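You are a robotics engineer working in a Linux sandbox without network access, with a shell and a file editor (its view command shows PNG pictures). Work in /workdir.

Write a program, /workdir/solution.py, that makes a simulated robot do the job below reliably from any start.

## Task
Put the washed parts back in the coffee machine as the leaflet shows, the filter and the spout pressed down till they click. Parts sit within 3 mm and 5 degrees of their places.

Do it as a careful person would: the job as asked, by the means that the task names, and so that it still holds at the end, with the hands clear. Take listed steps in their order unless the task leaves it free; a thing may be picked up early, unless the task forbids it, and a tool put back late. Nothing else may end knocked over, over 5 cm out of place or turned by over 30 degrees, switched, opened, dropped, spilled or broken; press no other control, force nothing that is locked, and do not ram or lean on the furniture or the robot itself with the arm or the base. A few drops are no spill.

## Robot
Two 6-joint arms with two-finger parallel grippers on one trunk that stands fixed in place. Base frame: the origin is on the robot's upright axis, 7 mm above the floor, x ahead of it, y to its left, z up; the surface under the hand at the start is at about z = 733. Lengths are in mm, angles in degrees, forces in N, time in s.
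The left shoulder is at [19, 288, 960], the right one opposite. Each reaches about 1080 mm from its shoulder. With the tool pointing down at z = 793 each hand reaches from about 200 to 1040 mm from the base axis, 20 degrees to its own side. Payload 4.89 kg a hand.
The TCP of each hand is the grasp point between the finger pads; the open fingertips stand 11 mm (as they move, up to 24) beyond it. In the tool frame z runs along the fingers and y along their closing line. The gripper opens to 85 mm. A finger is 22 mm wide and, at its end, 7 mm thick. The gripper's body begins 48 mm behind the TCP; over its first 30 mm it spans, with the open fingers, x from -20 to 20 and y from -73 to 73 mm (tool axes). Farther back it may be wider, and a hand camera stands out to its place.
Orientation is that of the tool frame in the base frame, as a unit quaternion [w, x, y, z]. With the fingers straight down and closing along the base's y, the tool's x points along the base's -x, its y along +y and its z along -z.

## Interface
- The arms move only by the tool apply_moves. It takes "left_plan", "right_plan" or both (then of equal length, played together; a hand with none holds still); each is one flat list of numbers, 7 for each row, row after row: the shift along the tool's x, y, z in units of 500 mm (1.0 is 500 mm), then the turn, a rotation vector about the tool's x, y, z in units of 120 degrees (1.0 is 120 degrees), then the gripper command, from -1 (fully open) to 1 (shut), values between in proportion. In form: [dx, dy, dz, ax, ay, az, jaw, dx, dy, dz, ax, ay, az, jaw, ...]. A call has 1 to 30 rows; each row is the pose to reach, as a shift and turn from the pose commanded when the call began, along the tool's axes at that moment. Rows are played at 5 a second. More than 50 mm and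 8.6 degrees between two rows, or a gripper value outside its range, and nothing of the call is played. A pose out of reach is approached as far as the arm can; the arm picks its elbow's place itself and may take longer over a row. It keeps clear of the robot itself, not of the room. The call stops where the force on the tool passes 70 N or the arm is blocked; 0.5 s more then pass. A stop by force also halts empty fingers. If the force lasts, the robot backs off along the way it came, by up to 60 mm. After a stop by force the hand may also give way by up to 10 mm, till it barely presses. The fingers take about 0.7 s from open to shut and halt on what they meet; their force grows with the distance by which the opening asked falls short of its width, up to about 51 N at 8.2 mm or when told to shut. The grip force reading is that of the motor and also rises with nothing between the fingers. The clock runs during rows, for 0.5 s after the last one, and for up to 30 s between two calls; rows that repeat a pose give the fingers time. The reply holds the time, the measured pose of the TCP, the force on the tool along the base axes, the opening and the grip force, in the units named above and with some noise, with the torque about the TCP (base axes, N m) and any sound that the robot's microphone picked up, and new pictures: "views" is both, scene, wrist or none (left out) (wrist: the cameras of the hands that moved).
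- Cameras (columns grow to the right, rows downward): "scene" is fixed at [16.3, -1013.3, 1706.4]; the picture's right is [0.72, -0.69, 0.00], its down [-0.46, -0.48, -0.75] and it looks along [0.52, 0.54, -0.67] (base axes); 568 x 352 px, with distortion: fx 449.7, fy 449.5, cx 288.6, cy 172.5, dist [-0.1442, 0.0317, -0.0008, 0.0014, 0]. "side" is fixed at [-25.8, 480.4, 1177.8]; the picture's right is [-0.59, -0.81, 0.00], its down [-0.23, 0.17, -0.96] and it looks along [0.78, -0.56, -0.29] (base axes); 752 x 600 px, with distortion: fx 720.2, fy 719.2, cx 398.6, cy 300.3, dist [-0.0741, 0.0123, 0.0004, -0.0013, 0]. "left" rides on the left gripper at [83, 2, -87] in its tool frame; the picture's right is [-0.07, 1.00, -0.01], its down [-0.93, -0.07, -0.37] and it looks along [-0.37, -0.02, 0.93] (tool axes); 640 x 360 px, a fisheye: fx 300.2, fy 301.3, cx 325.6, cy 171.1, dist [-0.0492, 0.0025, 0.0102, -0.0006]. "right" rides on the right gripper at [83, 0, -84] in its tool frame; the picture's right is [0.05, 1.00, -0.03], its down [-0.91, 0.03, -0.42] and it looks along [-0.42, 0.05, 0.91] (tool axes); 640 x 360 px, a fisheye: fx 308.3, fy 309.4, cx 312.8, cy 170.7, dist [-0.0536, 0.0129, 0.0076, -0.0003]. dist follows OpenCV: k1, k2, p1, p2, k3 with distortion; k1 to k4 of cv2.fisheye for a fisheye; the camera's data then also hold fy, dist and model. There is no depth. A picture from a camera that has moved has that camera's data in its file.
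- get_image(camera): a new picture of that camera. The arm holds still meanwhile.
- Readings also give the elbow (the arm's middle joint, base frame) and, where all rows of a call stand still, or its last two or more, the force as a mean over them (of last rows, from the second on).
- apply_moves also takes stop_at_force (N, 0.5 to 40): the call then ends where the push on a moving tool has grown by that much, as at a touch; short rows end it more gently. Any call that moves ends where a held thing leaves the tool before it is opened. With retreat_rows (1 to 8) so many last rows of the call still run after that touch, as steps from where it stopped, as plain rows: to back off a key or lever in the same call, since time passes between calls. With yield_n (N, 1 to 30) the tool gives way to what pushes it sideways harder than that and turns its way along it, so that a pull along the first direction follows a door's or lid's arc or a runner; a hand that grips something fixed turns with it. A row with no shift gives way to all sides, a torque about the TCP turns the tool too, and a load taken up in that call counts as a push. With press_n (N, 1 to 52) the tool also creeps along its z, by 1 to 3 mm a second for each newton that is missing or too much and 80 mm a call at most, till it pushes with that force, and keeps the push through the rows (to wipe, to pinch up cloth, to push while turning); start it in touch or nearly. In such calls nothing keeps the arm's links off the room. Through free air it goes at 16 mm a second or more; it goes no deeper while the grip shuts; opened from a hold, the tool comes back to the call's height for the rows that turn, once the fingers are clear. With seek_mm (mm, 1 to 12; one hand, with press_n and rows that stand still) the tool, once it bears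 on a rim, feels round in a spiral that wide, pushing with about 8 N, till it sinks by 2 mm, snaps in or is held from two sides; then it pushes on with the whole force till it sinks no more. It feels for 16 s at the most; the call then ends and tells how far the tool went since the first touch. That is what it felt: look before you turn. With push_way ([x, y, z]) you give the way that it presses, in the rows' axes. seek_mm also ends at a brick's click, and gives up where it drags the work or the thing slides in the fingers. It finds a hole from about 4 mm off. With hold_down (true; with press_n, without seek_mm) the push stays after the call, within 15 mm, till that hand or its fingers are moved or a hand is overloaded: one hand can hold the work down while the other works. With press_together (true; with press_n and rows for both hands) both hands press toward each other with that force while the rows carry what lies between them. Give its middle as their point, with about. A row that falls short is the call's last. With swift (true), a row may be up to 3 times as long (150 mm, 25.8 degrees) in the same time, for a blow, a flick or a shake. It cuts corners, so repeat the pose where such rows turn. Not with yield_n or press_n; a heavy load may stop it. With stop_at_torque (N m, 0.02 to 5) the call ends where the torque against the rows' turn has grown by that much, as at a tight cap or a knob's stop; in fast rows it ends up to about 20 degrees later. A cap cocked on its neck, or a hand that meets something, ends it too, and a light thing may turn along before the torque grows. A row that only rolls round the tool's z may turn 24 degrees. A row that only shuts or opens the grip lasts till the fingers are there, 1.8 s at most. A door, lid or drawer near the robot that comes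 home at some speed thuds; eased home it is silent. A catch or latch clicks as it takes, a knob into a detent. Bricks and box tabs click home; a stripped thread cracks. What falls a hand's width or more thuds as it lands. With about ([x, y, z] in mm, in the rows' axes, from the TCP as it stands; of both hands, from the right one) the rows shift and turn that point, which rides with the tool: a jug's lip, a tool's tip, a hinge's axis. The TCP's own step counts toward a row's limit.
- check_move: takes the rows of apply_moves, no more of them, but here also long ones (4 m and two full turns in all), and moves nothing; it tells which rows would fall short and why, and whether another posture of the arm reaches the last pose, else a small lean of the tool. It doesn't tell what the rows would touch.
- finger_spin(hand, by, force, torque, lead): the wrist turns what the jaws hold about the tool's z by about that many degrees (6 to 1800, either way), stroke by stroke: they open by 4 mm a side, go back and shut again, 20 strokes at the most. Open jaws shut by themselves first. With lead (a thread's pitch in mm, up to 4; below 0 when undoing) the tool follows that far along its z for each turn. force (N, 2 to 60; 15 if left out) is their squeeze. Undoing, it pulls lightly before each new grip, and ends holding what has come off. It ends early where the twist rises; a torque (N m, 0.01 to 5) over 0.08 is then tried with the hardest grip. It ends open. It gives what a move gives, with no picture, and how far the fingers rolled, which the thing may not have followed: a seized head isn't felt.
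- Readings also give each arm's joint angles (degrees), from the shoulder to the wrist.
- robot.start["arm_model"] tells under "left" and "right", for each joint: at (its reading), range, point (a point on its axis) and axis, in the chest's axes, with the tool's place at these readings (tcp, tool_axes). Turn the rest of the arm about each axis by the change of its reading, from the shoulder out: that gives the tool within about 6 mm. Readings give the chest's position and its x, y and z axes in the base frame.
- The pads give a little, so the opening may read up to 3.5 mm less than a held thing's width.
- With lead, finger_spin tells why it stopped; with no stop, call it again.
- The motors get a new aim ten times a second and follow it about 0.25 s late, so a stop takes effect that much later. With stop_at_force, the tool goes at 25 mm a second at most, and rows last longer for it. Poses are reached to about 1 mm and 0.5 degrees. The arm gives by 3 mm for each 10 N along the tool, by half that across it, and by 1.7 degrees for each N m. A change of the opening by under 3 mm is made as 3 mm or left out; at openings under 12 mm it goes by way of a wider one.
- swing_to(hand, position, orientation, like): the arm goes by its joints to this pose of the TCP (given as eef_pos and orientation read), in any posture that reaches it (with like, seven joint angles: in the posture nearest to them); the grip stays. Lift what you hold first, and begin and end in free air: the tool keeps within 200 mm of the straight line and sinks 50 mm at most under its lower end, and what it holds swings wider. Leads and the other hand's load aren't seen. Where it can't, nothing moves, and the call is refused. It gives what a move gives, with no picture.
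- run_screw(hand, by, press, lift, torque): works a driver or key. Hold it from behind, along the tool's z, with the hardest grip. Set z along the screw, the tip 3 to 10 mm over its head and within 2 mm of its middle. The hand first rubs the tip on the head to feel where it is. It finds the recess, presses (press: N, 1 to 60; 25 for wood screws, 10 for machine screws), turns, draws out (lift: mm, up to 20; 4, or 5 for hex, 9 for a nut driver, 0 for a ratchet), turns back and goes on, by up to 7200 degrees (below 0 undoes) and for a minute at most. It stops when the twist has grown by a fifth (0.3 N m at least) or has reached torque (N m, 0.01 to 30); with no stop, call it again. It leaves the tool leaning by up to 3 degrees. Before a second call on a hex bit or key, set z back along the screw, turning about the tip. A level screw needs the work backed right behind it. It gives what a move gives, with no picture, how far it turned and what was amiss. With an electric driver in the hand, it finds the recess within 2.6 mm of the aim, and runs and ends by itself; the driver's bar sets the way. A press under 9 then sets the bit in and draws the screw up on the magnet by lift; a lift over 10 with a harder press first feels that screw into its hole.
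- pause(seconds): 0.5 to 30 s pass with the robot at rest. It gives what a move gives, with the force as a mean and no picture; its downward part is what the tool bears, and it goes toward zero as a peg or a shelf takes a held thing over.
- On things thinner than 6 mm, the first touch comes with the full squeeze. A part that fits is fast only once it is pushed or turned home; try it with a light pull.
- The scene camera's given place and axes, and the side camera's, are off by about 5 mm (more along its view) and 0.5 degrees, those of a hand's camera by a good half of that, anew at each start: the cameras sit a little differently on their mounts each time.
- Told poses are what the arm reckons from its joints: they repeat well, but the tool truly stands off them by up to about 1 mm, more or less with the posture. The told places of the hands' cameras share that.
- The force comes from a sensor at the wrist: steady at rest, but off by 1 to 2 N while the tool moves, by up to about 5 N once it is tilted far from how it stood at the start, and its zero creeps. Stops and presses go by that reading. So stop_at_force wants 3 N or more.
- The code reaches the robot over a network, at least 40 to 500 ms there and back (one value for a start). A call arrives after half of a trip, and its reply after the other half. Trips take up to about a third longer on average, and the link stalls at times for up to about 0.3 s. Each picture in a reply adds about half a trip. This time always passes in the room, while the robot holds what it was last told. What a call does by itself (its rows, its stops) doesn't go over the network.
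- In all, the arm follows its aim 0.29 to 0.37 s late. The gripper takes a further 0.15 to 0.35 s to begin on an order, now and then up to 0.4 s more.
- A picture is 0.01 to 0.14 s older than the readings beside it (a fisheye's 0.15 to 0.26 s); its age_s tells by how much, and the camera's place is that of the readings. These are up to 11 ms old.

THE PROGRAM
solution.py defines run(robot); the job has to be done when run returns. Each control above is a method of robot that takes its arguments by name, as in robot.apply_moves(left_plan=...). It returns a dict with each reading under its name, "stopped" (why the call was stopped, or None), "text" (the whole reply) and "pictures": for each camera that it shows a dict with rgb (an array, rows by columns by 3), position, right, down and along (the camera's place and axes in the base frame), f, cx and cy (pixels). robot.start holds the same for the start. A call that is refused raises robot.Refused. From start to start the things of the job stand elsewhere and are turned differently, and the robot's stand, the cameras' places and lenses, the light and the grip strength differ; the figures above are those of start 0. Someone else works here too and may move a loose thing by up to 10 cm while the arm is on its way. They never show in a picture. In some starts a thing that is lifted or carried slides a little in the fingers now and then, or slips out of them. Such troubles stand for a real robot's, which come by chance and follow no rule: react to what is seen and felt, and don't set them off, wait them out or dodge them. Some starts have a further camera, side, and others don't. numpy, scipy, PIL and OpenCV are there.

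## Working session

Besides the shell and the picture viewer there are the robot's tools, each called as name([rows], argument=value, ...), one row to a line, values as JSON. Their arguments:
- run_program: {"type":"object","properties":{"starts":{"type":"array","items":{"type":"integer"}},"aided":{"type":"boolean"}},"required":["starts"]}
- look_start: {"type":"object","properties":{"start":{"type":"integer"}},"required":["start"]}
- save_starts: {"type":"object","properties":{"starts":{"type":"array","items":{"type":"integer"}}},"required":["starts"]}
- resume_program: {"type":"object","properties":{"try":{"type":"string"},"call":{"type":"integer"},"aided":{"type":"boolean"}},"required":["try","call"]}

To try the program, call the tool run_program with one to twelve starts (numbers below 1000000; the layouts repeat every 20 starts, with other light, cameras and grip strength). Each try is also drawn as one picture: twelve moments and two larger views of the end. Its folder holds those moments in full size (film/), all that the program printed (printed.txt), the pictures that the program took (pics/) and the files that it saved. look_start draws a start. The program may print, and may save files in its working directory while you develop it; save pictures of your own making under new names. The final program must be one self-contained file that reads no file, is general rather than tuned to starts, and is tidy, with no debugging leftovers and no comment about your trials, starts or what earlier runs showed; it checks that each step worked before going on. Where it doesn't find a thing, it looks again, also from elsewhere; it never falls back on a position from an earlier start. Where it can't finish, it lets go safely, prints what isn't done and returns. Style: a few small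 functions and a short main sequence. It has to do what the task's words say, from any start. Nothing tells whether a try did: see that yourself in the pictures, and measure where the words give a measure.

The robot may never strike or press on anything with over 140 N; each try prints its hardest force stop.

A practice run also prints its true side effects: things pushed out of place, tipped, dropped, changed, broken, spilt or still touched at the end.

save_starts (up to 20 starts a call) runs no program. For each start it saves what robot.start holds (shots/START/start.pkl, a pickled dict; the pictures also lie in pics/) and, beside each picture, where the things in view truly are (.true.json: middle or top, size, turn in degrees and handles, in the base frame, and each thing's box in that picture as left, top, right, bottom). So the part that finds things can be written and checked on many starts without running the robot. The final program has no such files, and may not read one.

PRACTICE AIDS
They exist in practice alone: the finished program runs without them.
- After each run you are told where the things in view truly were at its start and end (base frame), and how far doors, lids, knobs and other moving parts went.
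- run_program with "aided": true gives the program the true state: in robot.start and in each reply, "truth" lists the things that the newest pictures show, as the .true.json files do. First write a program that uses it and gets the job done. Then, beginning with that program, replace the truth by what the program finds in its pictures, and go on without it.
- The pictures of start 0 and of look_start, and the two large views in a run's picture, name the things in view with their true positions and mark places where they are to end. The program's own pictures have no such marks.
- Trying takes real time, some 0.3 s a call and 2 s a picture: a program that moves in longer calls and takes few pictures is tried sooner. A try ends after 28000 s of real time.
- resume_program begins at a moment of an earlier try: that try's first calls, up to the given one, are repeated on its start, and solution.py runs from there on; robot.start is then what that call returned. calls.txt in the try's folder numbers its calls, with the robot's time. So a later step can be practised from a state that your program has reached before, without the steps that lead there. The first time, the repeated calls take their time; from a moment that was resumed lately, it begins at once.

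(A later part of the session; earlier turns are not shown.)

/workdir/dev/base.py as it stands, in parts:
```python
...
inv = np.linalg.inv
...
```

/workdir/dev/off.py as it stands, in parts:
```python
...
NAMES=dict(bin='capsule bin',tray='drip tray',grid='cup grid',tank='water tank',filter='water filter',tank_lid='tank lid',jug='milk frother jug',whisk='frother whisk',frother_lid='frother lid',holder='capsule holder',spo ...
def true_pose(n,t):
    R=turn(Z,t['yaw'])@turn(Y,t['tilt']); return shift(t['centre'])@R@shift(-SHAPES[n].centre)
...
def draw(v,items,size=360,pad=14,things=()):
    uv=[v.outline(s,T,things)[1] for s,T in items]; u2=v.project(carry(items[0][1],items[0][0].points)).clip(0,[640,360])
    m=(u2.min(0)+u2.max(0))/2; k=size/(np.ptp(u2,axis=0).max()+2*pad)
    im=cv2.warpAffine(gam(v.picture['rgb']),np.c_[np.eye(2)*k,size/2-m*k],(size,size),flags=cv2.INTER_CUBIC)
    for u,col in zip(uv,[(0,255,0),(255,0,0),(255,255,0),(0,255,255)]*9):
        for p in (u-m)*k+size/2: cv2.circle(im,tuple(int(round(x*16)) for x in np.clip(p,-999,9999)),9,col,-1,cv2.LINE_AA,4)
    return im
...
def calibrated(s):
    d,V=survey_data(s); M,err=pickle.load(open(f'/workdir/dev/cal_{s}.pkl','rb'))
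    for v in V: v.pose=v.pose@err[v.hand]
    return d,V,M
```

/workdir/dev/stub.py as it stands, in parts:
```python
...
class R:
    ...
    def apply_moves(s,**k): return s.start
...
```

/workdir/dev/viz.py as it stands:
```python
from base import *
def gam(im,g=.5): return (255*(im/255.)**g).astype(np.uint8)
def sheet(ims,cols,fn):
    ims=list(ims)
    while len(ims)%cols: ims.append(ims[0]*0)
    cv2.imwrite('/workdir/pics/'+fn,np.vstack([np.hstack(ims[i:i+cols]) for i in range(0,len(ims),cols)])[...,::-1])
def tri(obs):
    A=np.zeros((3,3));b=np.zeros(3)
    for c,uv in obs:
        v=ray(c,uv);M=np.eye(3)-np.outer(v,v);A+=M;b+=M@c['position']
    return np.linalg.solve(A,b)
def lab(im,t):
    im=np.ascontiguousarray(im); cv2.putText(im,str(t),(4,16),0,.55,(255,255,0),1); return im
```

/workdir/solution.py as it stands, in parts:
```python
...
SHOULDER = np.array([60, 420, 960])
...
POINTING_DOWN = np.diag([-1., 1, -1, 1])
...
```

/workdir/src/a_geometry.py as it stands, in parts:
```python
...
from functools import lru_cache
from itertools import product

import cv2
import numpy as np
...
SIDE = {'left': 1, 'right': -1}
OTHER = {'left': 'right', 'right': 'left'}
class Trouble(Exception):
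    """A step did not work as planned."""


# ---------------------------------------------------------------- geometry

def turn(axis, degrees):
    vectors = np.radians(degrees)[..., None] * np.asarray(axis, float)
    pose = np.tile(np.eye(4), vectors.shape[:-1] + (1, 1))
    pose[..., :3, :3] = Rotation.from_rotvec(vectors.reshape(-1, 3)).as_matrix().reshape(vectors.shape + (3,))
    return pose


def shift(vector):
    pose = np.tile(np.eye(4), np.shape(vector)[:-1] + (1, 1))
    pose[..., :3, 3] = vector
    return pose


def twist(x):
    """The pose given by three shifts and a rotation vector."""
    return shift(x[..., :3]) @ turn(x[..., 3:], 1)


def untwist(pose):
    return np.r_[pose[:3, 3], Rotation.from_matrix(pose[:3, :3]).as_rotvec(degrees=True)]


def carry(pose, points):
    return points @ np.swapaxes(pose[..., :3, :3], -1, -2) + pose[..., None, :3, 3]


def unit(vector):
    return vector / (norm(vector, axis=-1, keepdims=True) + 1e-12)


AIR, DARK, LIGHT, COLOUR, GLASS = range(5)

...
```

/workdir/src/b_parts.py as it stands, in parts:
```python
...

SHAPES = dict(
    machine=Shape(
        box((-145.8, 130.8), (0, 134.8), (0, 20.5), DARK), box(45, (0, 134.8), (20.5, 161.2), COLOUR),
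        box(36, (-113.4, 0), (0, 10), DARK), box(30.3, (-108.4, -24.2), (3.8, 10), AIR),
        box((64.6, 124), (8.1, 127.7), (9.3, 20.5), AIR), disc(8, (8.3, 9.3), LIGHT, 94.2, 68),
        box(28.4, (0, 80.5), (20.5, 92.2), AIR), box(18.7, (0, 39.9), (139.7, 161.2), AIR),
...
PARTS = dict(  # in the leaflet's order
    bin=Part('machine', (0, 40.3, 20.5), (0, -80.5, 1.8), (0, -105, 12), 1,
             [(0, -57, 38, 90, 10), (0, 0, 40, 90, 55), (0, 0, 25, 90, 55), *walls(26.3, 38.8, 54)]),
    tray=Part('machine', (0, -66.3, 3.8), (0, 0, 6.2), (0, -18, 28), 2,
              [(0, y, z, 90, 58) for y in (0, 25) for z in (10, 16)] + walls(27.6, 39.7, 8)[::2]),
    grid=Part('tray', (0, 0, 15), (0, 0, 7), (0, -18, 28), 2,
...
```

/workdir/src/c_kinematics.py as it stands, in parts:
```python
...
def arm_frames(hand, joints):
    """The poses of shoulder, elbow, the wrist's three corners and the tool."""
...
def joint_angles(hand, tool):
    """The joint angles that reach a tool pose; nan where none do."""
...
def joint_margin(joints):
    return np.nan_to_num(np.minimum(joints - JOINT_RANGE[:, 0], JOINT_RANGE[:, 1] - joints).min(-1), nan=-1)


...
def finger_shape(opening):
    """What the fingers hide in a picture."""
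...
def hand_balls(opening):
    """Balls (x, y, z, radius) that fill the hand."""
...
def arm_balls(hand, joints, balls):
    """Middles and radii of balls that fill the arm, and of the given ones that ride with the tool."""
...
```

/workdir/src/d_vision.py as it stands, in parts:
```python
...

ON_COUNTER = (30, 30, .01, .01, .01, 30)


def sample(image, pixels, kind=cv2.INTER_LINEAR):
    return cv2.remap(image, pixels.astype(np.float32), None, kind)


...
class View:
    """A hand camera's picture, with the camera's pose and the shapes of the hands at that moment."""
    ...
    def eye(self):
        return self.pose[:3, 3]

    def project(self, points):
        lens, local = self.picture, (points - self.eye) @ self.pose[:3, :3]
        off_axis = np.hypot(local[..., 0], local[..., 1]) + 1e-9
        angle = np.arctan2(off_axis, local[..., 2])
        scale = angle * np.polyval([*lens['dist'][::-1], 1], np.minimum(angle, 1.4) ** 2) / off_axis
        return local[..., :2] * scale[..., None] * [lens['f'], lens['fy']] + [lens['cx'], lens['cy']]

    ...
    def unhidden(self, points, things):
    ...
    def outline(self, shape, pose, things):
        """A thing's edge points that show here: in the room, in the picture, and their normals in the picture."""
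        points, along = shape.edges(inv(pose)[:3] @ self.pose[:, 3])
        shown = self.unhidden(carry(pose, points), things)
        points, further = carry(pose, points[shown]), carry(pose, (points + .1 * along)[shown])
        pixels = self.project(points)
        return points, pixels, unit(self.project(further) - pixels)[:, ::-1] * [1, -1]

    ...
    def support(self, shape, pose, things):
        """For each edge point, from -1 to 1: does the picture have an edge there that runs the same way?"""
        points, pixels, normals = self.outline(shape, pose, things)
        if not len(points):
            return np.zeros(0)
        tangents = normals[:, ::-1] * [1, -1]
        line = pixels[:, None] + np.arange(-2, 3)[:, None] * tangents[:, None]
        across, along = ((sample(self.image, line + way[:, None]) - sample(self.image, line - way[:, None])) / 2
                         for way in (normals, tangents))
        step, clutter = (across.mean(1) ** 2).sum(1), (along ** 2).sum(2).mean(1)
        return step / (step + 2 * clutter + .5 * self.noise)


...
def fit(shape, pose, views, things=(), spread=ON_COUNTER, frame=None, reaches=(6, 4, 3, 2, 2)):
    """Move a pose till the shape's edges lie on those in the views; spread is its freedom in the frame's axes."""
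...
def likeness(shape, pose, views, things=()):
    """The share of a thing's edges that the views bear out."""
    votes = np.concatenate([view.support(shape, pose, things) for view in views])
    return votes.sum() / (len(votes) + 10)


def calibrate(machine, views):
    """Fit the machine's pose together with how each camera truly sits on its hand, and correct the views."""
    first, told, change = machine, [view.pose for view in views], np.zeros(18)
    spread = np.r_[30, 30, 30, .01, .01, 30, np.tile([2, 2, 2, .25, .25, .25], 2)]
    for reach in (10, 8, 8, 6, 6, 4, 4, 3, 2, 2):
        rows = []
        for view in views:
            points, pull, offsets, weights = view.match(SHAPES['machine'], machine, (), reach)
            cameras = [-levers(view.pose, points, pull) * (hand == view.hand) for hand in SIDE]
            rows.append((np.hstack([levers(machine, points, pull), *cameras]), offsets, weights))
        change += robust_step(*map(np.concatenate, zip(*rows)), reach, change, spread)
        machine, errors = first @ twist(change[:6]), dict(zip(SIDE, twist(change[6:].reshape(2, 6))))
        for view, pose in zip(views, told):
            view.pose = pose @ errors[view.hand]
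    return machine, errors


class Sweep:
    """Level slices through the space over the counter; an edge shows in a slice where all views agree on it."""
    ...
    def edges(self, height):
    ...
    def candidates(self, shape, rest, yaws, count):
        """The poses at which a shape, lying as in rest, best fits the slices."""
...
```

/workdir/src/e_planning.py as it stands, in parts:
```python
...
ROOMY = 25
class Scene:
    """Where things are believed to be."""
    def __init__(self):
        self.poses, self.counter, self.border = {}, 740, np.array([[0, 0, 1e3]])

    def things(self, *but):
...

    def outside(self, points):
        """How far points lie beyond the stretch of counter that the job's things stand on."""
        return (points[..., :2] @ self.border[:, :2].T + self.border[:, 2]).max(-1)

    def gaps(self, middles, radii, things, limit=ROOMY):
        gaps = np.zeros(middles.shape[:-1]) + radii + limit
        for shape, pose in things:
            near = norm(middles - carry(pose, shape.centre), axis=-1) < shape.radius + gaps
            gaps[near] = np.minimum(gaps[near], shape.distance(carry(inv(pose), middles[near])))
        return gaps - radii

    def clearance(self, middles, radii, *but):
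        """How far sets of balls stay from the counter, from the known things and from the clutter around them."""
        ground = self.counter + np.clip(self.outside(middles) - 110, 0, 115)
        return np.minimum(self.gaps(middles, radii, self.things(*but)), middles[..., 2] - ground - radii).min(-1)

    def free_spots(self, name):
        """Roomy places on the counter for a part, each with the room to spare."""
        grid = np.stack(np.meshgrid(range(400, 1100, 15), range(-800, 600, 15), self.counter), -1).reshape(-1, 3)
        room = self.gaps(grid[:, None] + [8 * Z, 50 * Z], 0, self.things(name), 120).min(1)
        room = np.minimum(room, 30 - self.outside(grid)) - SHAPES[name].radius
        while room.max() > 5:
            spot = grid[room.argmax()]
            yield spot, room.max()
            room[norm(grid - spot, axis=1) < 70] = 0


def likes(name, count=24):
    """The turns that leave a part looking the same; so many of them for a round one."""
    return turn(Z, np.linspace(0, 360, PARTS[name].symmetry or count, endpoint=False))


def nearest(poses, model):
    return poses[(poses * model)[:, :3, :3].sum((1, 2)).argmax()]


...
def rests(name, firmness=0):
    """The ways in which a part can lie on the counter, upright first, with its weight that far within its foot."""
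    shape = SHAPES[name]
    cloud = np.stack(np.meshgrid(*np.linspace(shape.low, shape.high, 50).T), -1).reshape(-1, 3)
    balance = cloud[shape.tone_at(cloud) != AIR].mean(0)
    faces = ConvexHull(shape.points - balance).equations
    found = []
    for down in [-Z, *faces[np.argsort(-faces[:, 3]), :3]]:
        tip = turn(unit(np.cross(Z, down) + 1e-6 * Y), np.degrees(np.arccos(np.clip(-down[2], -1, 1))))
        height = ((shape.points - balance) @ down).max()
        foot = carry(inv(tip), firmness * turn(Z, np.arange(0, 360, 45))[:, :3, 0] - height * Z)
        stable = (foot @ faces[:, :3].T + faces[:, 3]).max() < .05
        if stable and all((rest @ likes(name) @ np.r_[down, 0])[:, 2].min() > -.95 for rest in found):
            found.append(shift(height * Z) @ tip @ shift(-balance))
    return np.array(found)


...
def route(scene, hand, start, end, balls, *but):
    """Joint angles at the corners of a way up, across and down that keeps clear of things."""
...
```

```bash
cd /workdir; cat > src/f_robot.py <<'E'
# ---------------------------------------------------------------- moving

ROW_UNITS = np.repeat([500, 120], 3)
PARKED = {hand: shift([480, 400 * side, 1100]) @ turn(Y, -20) @ POINTING_DOWN for hand, side in SIDE.items()}


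def camera_pose(picture):
    pose = shift(picture['position'])
    pose[:3, :3] = Rotation.from_matrix(np.transpose([picture[k] for k in ('right', 'down', 'along')])).as_matrix()
    return pose


class Arm:
    """One arm. While it holds a part, load is its name and held its pose in the tool's frame."""

    def __init__(self, robot, hand):
        self.robot, self.hand, self.reply = robot, hand, robot.start
        self.opening, self.load, self.held = 85, None, None
        self.camera_error = np.eye(4)
        self.mount = inv(self.pose) @ camera_pose(self.picture())

    def reading(self, name):
        return self.reply[f'{self.hand}_{name}']

    @property
    def pose(self):
        axes = Rotation.from_quat(np.roll(self.reading('orientation'), -1))
        return twist(np.r_[self.reading('eef_pos'), axes.as_rotvec(degrees=True)])

    @property
    def width(self):
        return int(np.clip(round(self.reading('grip_width')), 0, 85))

    def play(self, poses, **options):
        """Move the tool through the poses, and tell whether something stopped it."""
        for first in range(0, len(poses), 28):
            batch = [*poses[first:first + 28]]
            rows = [[*untwist(inv(self.pose) @ pose) / ROW_UNITS, 1 - self.opening / 42.5] for pose in batch + batch[-1:] * 2]
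            try:
                self.reply = self.robot.apply_moves(**{f'{self.hand}_plan': np.ravel(rows).round(7).tolist()}, **options)
            except self.robot.Refused as refusal:
                raise Trouble(refusal)
            if self.load and 'left the tool' in str(self.reply['stopped']):
                name, self.load = self.load, None
                raise Lost(name, carry(self.pose @ self.held, SHAPES[name].centre)[0])
            if self.reply['stopped']:
                return True
        return False

    def slide(self, target, step=5, force=8):
        """Go straight to a pose, and tell whether the tool met something on the way."""
        change = untwist(inv(self.pose) @ target)
        count = int(max(norm(change[:3]) / step, norm(change[3:]) / 3)) + 1
        return self.play(self.pose @ twist(np.linspace(0, change, count + 1)[1:]), stop_at_force=force)

    def follow(self, corners):
        """Go by the joints from corner to corner, easing in and out."""
        poses = []
        for a, b in zip(corners, corners[1:]):
            count = int(max(abs(b - a) @ [.6, .6, .4, .2, .2, 0], abs(b - a).max() / 3.5)) + 2
            share = np.sin(np.linspace(0, np.pi / 2, count + 1)[1:, None]) ** 2
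            poses += [*arm_frames(self.hand, a + share * (b - a))[-1]]
        if self.play(poses) or norm((self.pose - poses[-1])[:3, 3]) > 8:
            raise Trouble(f'the {self.hand} arm was held up')

    def grip(self, opening):
        self.opening = min(opening, 85)
        self.play([self.pose] * 2)

    def picture(self):
        self.play([self.pose], views='wrist')
        return self.reply['pictures'][self.hand]


class Cell(Scene):
    """The scene with the robot in it."""

    def __init__(self, robot):
        super().__init__()
        self.robot, self.arms = robot, {hand: Arm(robot, hand) for hand in SIDE}

    def travel(self, arm, target):
        """Take a hand and its load to a pose through free air, with the other arm out of the way."""
        other = self.arms[OTHER[arm.hand]]
        if target is not PARKED[arm.hand] and norm(other.pose - PARKED[other.hand]) > 10:
            self.travel(other, PARKED[other.hand])
        balls = hand_balls(max(arm.width, arm.opening))
        if arm.load:
            balls = np.vstack([balls, np.pad(carry(arm.held, SHAPES[arm.load].points[::3]), ((0, 0), (0, 1)))])
        arm.follow(route(self, arm.hand, arm.pose, target, balls, arm.load))

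    def park(self):
        for arm in self.arms.values():
            self.travel(arm, PARKED[arm.hand])

    def view(self, arm):
        picture = arm.picture()
        hands = [(finger_shape(each.width), each.pose) for each in self.arms.values()]
        return View(picture, arm.hand, camera_pose(picture) @ arm.camera_error, hands)

    def look(self, arm, eye, target):
        """A view of target from as near to eye as the arm can bring its camera."""
        inward = unit((SHOULDER * [1, SIDE[arm.hand], 1] - eye) * [1, 1, 0])
        for back, up in sorted(product(range(0, 400, 25), range(0, 200, 25)), key=norm):
            camera = shift(eye + back * inward + up * Z)
            camera = camera @ aligned(Z, unit(target - camera[:3, 3]))
            tools = camera @ turn(Z, np.arange(0, 360, 10)) @ inv(arm.mount)
            joints = joint_angles(arm.hand, tools)
            tools, joints = tools[joint_margin(joints) > 8], joints[joint_margin(joints) > 8]
            free = self.clearance(*arm_balls(arm.hand, joints, hand_balls(85))) > ROOMY - 1
            if free.any():
                self.travel(arm, tools[free][tools[free, 2, 2].argmin()])
                arm.opening = 85
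                return self.view(arm)
        raise Trouble('no place to look from')


E
cat > src/g_finding.py <<'E'
# ---------------------------------------------------------------- finding things

# Eyes and targets of the left hand's round over the counter, with x toward the machine; the right one's mirrors it.
TOUR = np.array([[(560, 420, 410), (760, 380, 0)], [(540, 150, 410), (740, 110, 0)], [(640, 130, 310), (860, 20, 50)],
                 [(780, 130, 350), (780, 110, 0)], [(900, 220, 350), (860, 130, 0)], [(880, 450, 350), (850, 380, 0)],
                 [(700, 330, 380), (900, 280, 0)]])
SEEN = .38


def reddest_place(views):
    grid = np.stack(np.meshgrid(range(500, 1150, 5), range(-900, 700, 5), COUNTER + 110), -1)[:, :, 0]
    votes = sum(sample(np.float32(v.image[..., 0] > 1.7 * v.image[..., 1] + 3), v.project(grid)) for v in views)
    return grid.reshape(-1, 3)[ndimage.gaussian_filter(votes ** 2, 7).argmax()] - 110 * Z


def facing(place):
    """The frame at the height of a place whose x runs from the robot's axis toward it."""
    return shift(place[2] * Z) @ turn(Z, np.degrees(np.arctan2(place[1], place[0])))


def tour(cell, frame):
    return [cell.look(arm, *carry(frame, stop * [1, SIDE[hand], 1])) for hand, arm in cell.arms.items() for stop in TOUR]


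def best_match(name, views, sweep, rest, yaws, count, things=(), spread=ON_COUNTER):
    """The best likeness of a large thing in a sweep, and its pose."""
    shape = SHAPES[name]
    poses = [fit(shape, pose, views, things, spread, reaches=(10, 8, 6, 4, 3))
             for pose in sweep.candidates(shape, rest, yaws, count)]
    return max(((likeness(shape, pose, views, things), pose) for pose in poses), key=itemgetter(0))


def find_machine(cell):
    """Look the counter over till the machine is found, and set the cameras and the heights right by it."""
    cell.park()
    views = [cell.view(arm) for arm in cell.arms.values()]
    for swing in (0, 15, -15):
        views += tour(cell, facing(reddest_place(views)) @ turn(Z, swing))
        sweep = Sweep(views, shift(reddest_place(views)), (260, 260))
        machine = best_match('machine', views, sweep, shift(-67 * Y), np.arange(0, 360, 4), 3, (), UPRIGHT)[1]
        machine = calibrate(machine, views, UPRIGHT)[0]
        if likeness(SHAPES['machine'], machine, views) > .45:
            break
    else:
        raise Trouble('the machine was not found')
    cell.poses['machine'], cell.counter = machine, machine[2, 3] + 10
    top = carry(machine, MACHINE_TOP)[0]
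    machine = shift((push(cell, 'machine', top, 3) - top[2]) * Z) @ machine
    cell.poses['machine'], errors = calibrate(machine, views, ON_COUNTER)
    cell.counter = machine[2, 3]
    for hand, arm in cell.arms.items():
        arm.camera_error = errors[hand]
    return views


def locate(scene, names, views, sweep, ways):
    """Place parts where the views bear out most of their edges, no two in one spot; ways gives their rests."""
    for name in names:
        scene.poses.pop(name, None)
    finds, things = [], scene.things()
    for name in names:
        shape = SHAPES[name]
        for rest in ways(name):
            yaws = np.arange(0, 360 / (PARTS[name].symmetry or 60) if abs(rest[2, 2]) > .99 else 360, 6)
            for pose in sweep.candidates(shape, rest, yaws, 7):
                middle = carry(pose, shape.centre)
                near = sorted(views, key=lambda v: (not v.unhidden(middle, things)[0], norm(v.eye - middle)))[:8]
                pose = fit(shape, pose, near, things, reaches=(4, 3, 2))
                votes = np.concatenate([view.support(shape, pose, things) for view in near])
                if votes.sum() > SEEN * (len(votes) + 10):
                    finds.append(((votes - .3).sum(), name, pose))
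    for _, name, pose in sorted(finds, key=itemgetter(0), reverse=True):
        if name not in scene.poses and not scene.overlaps(name, pose):
            scene.poses[name] = pose


def as_washed(name):
    return rests(name)[:2 if name == 'filter' else 1]


def survey(cell):
    """Find the machine, the leaflet and the parts."""
    views = find_machine(cell)
    frame = facing(cell.poses['machine'][:3, 3])
    sweep = Sweep(views, frame @ shift(1050 * X), (250, 700))
    score, leaflet = best_match('leaflet', views, sweep, turn(X, -30), np.arange(-150, -30, 1.5), 8, cell.things())
    if score > .5:
        cell.poses['leaflet'] = leaflet
    locate(cell, PARTS, views, Sweep(views, frame @ shift(830 * X), (340, 660)), as_washed)
    cell.widen_border()


E
python3 - <<'E'
p='src/a_geometry.py'; s=open(p).read()
s=s.replace("from itertools import product\n","from itertools import product\nfrom operator import itemgetter\n")
s=s.replace('''    """A step did not work as planned."""
''','''    """A step did not work as planned."""


class Lost(Trouble):
    """A part is no longer where it was."""

    def __init__(self, name, place):
        super().__init__(f'the {name} is not where it was')
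        self.name, self.place = name, place
''')
s=s.replace('''AIR, DARK, LIGHT''','''def aligned(a, b):
    """The least turn that takes direction a to b."""
    return turn(unit(np.cross(a, b) + 1e-6 * Y), np.degrees(np.arccos(np.clip(a @ b, -1, 1))))


AIR, DARK, LIGHT''')
open(p,'w').write(s)
p='src/b_parts.py'; s=open(p).read()
s=s.replace("SHAPES = dict(","COUNTER = 740  # its rough height\nMACHINE_TOP = np.array([28, 52, 161.2])  # a bare spot, away from the buttons\nSHAPES = dict(")
open(p,'w').write(s)
p='src/d_vision.py'; s=open(p).read()
s=s.replace("ON_COUNTER = (30, 30, .01, .01, .01, 30)\n","ON_COUNTER = (30, 30, .01, .01, .01, 30)\nUPRIGHT = (30, 30, 30, .01, .01, 30)\n")
s=s.replace("def calibrate(machine, views):","def calibrate(machine, views, freedom):").replace("[view.pose for view in views], np.zeros(18)","[camera_pose(view.picture) for view in views], np.zeros(18)").replace("np.r_[30, 30, 30, .01, .01, 30, np.tile([2, 2, 2, .25, .25, .25], 2)]","np.r_[freedom, np.tile([2, 2, 4, .25, .25, .25], 2)]")
open(p,'w').write(s)
p='src/e_planning.py'; s=open(p).read()
s=s.replace("tip = turn(unit(np.cross(Z, down) + 1e-6 * Y), np.degrees(np.arccos(np.clip(-down[2], -1, 1))))","tip = aligned(down, -Z)")
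s=s.replace("        self.poses, self.counter, self.border = {}, 740, np.array([[0, 0, 1e3]])\n","        self.poses, self.counter = {}, COUNTER + 50\n        self.footholds, self.border = [], np.array([[0, 0, 1e3]])\n")
s=s.replace('''    def outside(self''','''    def widen_border(self):
        self.footholds += [self.middle(name)[:2] for name in self.poses]
        self.border = ConvexHull([*self.footholds, *carry(self.poses['machine'], SHAPES['machine'].middle)[:, :2]]).equations

    def outside(self''')
s=s.replace('''    def free_spots(self''','''    def overlaps(self, name, pose):
        """Whether a part at this pose would share much of its room with another thing."""
        return np.mean(self.gaps(carry(pose, SHAPES[name].points), 0, self.things(name)) < 2) > .05

    def free_spots(self''')
open(p,'w').write(s)
E
cd dev; cat > d5.py <<'E'
from off import *
cv2.setNumThreads(1)
for s in map(int,sys.argv[1:]):
    d,V,M=calibrated(s); t0=time.time(); sc=Scene(); sc.poses['machine']=M; F=facing(M[:3,3])
    red=[round(norm((reddest_place(W)-carry(M,np.array([0,67,0]))[0])[:2])) for W in (V[:2],V)]
    score,L=best_match('leaflet',V,Sweep(V,F@shift(1050*X),(250,700)),turn(X,-30),np.arange(-150,-30,1.5),8,sc.things())
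    if score>.5: sc.poses['leaflet']=L
    locate(sc,PARTS,V,Sweep(V,F@shift(830*X),(340,660)),as_washed); out=[]
    for n in PARTS:
        if n not in sc.poses: out.append(n+' MISSING'); continue
        tr=true_pose(n,d['truth'][NAMES[n]]); e=untwist(inv(tr)@nearest(sc.poses[n]@likes(n,360),tr))
        if norm(e[:2])>3.5 or norm(e[3:])>3: out.append(f'{n} {e.round()}')
    S=SHAPES['spout']; tr=true_pose('spout',d['truth'][NAMES['spout']]); T=nearest(sc.poses['spout']@turn(Z,np.array([0,180])),tr)
    print(s,red,round(score,2),*out,[round((np.concatenate([v.support(S,P,sc.things('spout')) for v in V])-.3).sum()) for P in (T,T@turn(Z,180))],round(time.time()-t0),flush=True)
E
export OMP_NUM_THREADS=1; python3 d5.py 0 1 2 3 4 5 6 7 8 9 > o1 2>&1 & python3 d5.py 10 11 12 13 14 15 16 17 18 19 > o2 2>&1; wait; cat o1 o2
```

```text
0 [23, 16] 0.85 [626, 607] 15
1 [58, 13] 0.88 [686, 660] 16
2 [48, 16] 0.9 spout [   0.   -0.   -1.   -0.   -0. -179.] [457, 461] 17
3 [20, 15] 0.24 [790, 748] 17
4 [23, 9] 0.87 [686, 671] 17
5 [41, 12] 0.76 [453, 431] 16
6 [26, 12] 0.84 [645, 602] 17
7 [22, 14] 0.89 [518, 489] 17
8 [27, 16] 0.84 spout [209. -15.   1.   0.  -0.  60.] [289, 298] 16
9 [47, 7] 0.8 [801, 775] 16
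10 [19, 12] 0.88 [678, 656] 15
11 [19, 20] 0.77 [618, 600] 14
12 [65, 12] 0.85 [810, 792] 17
13 [23, 17] 0.86 [826, 773] 17
14 [43, 7] 0.81 [639, 609] 17
15 [41, 18] 0.82 [673, 644] 16
16 [67, 20] 0.87 [559, 515] 16
17 [22, 12] 0.75 [709, 671] 17
18 [65, 11] 0.79 [468, 450] 17
19 [44, 10] 0.91 [406, 378] 15
```

```bash
cd /workdir/dev; cat > d6.py <<'E'
from off import *
s=8;n='spout'
d,V,M=calibrated(s); tr=true_pose(n,d['truth'][NAMES[n]]); S=SHAPES[n]; th=[(SHAPES['machine'],M)]
ims=[]
for T in (tr,tr@twist(np.array([209,-15,1,0,0,60.]))):
    W=sorted(V,key=lambda v:norm(v.eye-T[:3,3])+1e4*(not v.unhidden(carry(T,S.centre),th)[0]))[:8]; T=fit(S,T,W,th)
    ims+=[lab(draw(v,[(S,T)],230),round(likeness(S,T,[v],th),2)) for v in W]
sheet(ims,8,'a.png')
E
python3 d6.py
```

```text
(no output)
```

View /workdir/pics/a.png

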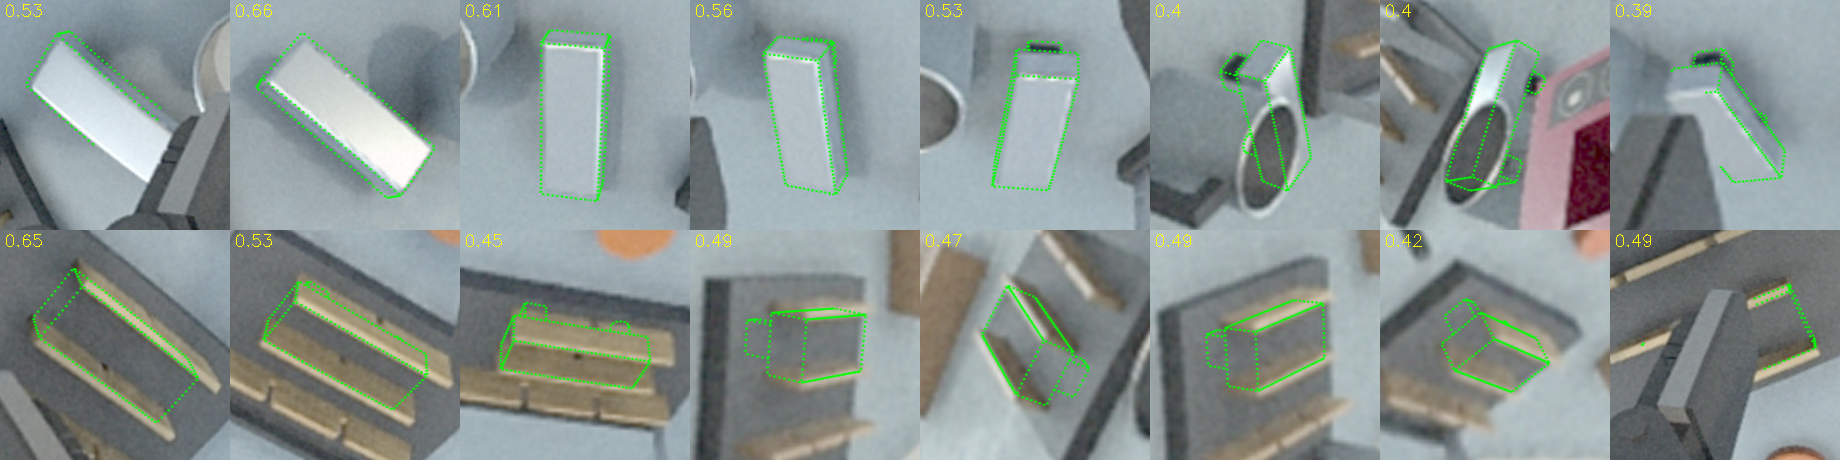

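```bash
cd /workdir/dev; cat > d7.py <<'E'
from off import *
cv2.setNumThreads(1)
def sup(self,shape,pose,things,L,nz):
    points,pixels,normals=self.outline(shape,pose,things)
    if not len(points): return np.zeros((0,3))
    tangents=normals[:,::-1]*[1,-1]; line=pixels[:,None]+np.arange(-L,L+1)[:,None]*tangents[:,None]
    across,along=((sample(self.image,line+way[:,None])-sample(self.image,line-way[:,None]))/2 for way in (normals,tangents))
    step,clutter=(across.mean(1)**2).sum(1),(along**2).sum(2).mean(1)
    return np.c_[step/(step+2*clutter+nz*self.noise),normals]
def scores(S,T,W,th):
    out=[]
    for L,nz in ((2,.5),(2,.1),(3,.1)):
        R=[sup(v,S,T,th,L,nz) for v in W]; N=sum(map(len,R))+10; D=turn(Z,np.arange(0,180,15))[:,:2,0]
        worst=sum(len(r)*((r[:,0]@(r[:,1:]@D.T)**4)/(((r[:,1:]@D.T)**4).sum(0)+1e-9)).min() for r in R)
        out+=[sum(r[:,0].sum() for r in R)/N,worst/N]
    return out
res=[]
for s in map(int,sys.argv[2:]):
    d,V,M=calibrated(s); sc=Scene(); sc.poses={n:true_pose(n,d['truth'][NAMES[n]]) for n in PARTS}; sc.poses['machine']=M
    L=d['truth']['coffee machine leaflet']; sc.poses['leaflet']=shift(L['centre'])@turn(Z,L['yaw'])@turn(X,-30)@shift([0,-15,-160])
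    sw=Sweep(V,facing(M[:3,3])@shift(830*X),(340,660)); th=sc.things(*PARTS)
    for n in PARTS:
        S=SHAPES[n]; rest=as_washed(n)[-1]
        for T in sw.candidates(S,rest,np.arange(0,360/(PARTS[n].symmetry or 60) if n!='filter' else 360,6),12):
            W=sorted(V,key=lambda v:norm(v.eye-T[:3,3])+1e4*(not v.unhidden(carry(T,S.centre),th)[0]))[:8]
            T=fit(S,T,W,th,reaches=(4,3,2)); e=norm((carry(T,S.centre)[0]-sc.middle(n))[:2])
            kind='true' if e<3.5 else 'over' if (sc.gaps(carry(T,S.points),0,sc.things())<3).mean()>.05 else 'false'
            if kind!='over': res.append((s,n,kind,scores(S,T,W,th)))
pickle.dump(res,open('/tmp/r'+sys.argv[1],'wb'))
E
export OMP_NUM_THREADS=1; python3 d7.py a 0 1 2 3 4 5 6 7 8 9 > o1 2>&1 & python3 d7.py b 10 11 12 13 14 15 16 17 18 19 > o2 2>&1; wait; cat o1 o2; python3 -c "
from off import *
res=pickle.load(open('/tmp/ra','rb'))+pickle.load(open('/tmp/rb','rb'))
for n in PARTS:
    t=np.array([np.max([r[3] for r in res if r[:3]==(s,n,'true')],0) for s in range(20)]); f=np.array([r[3] for r in res if r[1:3]==(n,'false')]+[[0]*6])
    print(n.ljust(12),t.min(0),f.max(0),len(f))
"
```

```text
bin          [0.62 0.54 0.68 0.6  0.66 0.57] [0.39 0.27 0.43 0.3  0.41 0.28] 14
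tray         [0.69 0.59 0.72 0.62 0.7  0.59] [0.53 0.41 0.59 0.46 0.58 0.45] 10
grid         [0.54 0.44 0.58 0.48 0.55 0.45] [0.54 0.31 0.59 0.34 0.57 0.32] 89
tank         [0.45 0.37 0.52 0.45 0.5  0.42] [0.4  0.3  0.43 0.32 0.41 0.3 ] 125
filter       [0.6  0.47 0.62 0.48 0.59 0.45] [0.5  0.31 0.51 0.33 0.49 0.3 ] 145
tank_lid     [0.67 0.61 0.71 0.64 0.69 0.62] [0.71 0.5  0.73 0.53 0.72 0.51] 59
jug          [0.68 0.62 0.72 0.66 0.69 0.63] [0.2  0.14 0.28 0.22 0.26 0.19] 3
whisk        [0.52 0.39 0.53 0.41 0.5  0.36] [0.33 0.21 0.36 0.24 0.33 0.21] 44
frother_lid  [0.62 0.55 0.65 0.57 0.62 0.54] [0.53 0.34 0.6  0.42 0.59 0.41] 34
holder       [0.52 0.46 0.54 0.48 0.51 0.45] [0.33 0.28 0.37 0.31 0.35 0.29] 18
spout        [0.52 0.37 0.56 0.41 0.54 0.39] [0.56 0.36 0.58 0.38 0.57 0.36] 147
```

```bash
cd /workdir; python3 - <<'E'
p='src/d_vision.py'; s=open(p).read()
s=s.replace('''        """For each edge point, from -1 to 1: does the picture have an edge there that runs the same way?"""
        points, pixels, normals = self.outline(shape, pose, things)
        if not len(points):
            return np.zeros(0)
''','''        """The share of a thing's edges that the picture bears out, in the direction where it is least, and how many
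        of their points show."""
        points, pixels, normals = self.outline(shape, pose, things)
        if not len(points):
            return 0, 0
''')
s=s.replace('''        return step / (step + 2 * clutter + .5 * self.noise)
''','''        weights = (normals @ turn(Z, np.arange(0, 180, 15))[:, :2, 0].T) ** 4 + .005
        return (step / (step + 2 * clutter + .1 * self.noise) @ weights / weights.sum(0)).min(), len(points)
''')
s=s.replace('''    votes = np.concatenate([view.support(shape, pose, things) for view in views])
    return votes.sum() / (len(votes) + 10)
''','''    shares, counts = np.transpose([view.support(shape, pose, things) for view in views])
    return shares @ counts / (counts.sum() + 10)
''')
open(p,'w').write(s)
p='src/g_finding.py'; s=open(p).read()
s=s.replace('''                votes = np.concatenate([view.support(shape, pose, things) for view in near])
                if votes.sum() > SEEN * (len(votes) + 10):
                    finds.append(((votes - .3).sum(), name, pose))
''','''                score = likeness(shape, pose, near, things)
                if score > SEEN:
                    finds.append(((score - .25) * len(shape.edges(np.array([300, 400, 900]))[0]), name, pose))
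''').replace("SEEN = .38","SEEN = .33")
open(p,'w').write(s)
p='dev/d5.py'; s=open(p).read()
s=s.replace("round((np.concatenate([v.support(S,P,sc.things('spout')) for v in V])-.3).sum()) for","round(likeness(S,P,V,sc.things('spout'))*1000) for").replace("print(s,red,","print(s,round(likeness(SHAPES['machine'],M,V),2),")
open(p,'w').write(s)
E
cd dev; export OMP_NUM_THREADS=1; python3 d5.py 0 1 2 3 4 5 6 7 8 9 > o1 2>&1 & python3 d5.py 10 11 12 13 14 15 16 17 18 19 > o2 2>&1; wait; cat o1 o2; python3 -c "
from off import *
print({n:len(SHAPES[n].edges(np.array([300,400,900]))[0]) for n in PARTS})"
```

```text
0 0.8 0.8 [522, 498] 18
1 0.79 0.84 [511, 489] 18
2 0.78 0.89 [506, 506] 17
3 0.77 0.24 [587, 558] 18
4 0.77 0.82 [542, 535] 18
5 0.77 0.72 [534, 522] 18
6 0.79 0.79 [573, 536] 16
7 0.78 0.84 [541, 504] 15
8 0.76 0.75 [435, 413] 15
9 0.75 0.79 [513, 503] 16
10 0.78 0.83 [554, 522] 18
11 0.81 0.7 [560, 552] 17
12 0.77 0.81 [589, 579] 18
13 0.76 0.85 spout [  -1.    0.    2.    0.   -0. -179.] [490, 472] 18
14 0.77 0.78 spout [   0.   -1.    3.    0.    0. -179.] [507, 489] 18
15 0.8 0.76 [571, 518] 18
16 0.78 0.8 [465, 433] 16
17 0.72 0.74 [542, 512] 15
18 0.74 0.74 [566, 535] 16
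19 0.76 0.86 [480, 464] 16
{'bin': 353, 'tray': 286, 'grid': 396, 'tank': 801, 'filter': 168, 'tank_lid': 180, 'jug': 314, 'whisk': 124, 'frother_lid': 160, 'holder': 184, 'spout': 156}
```

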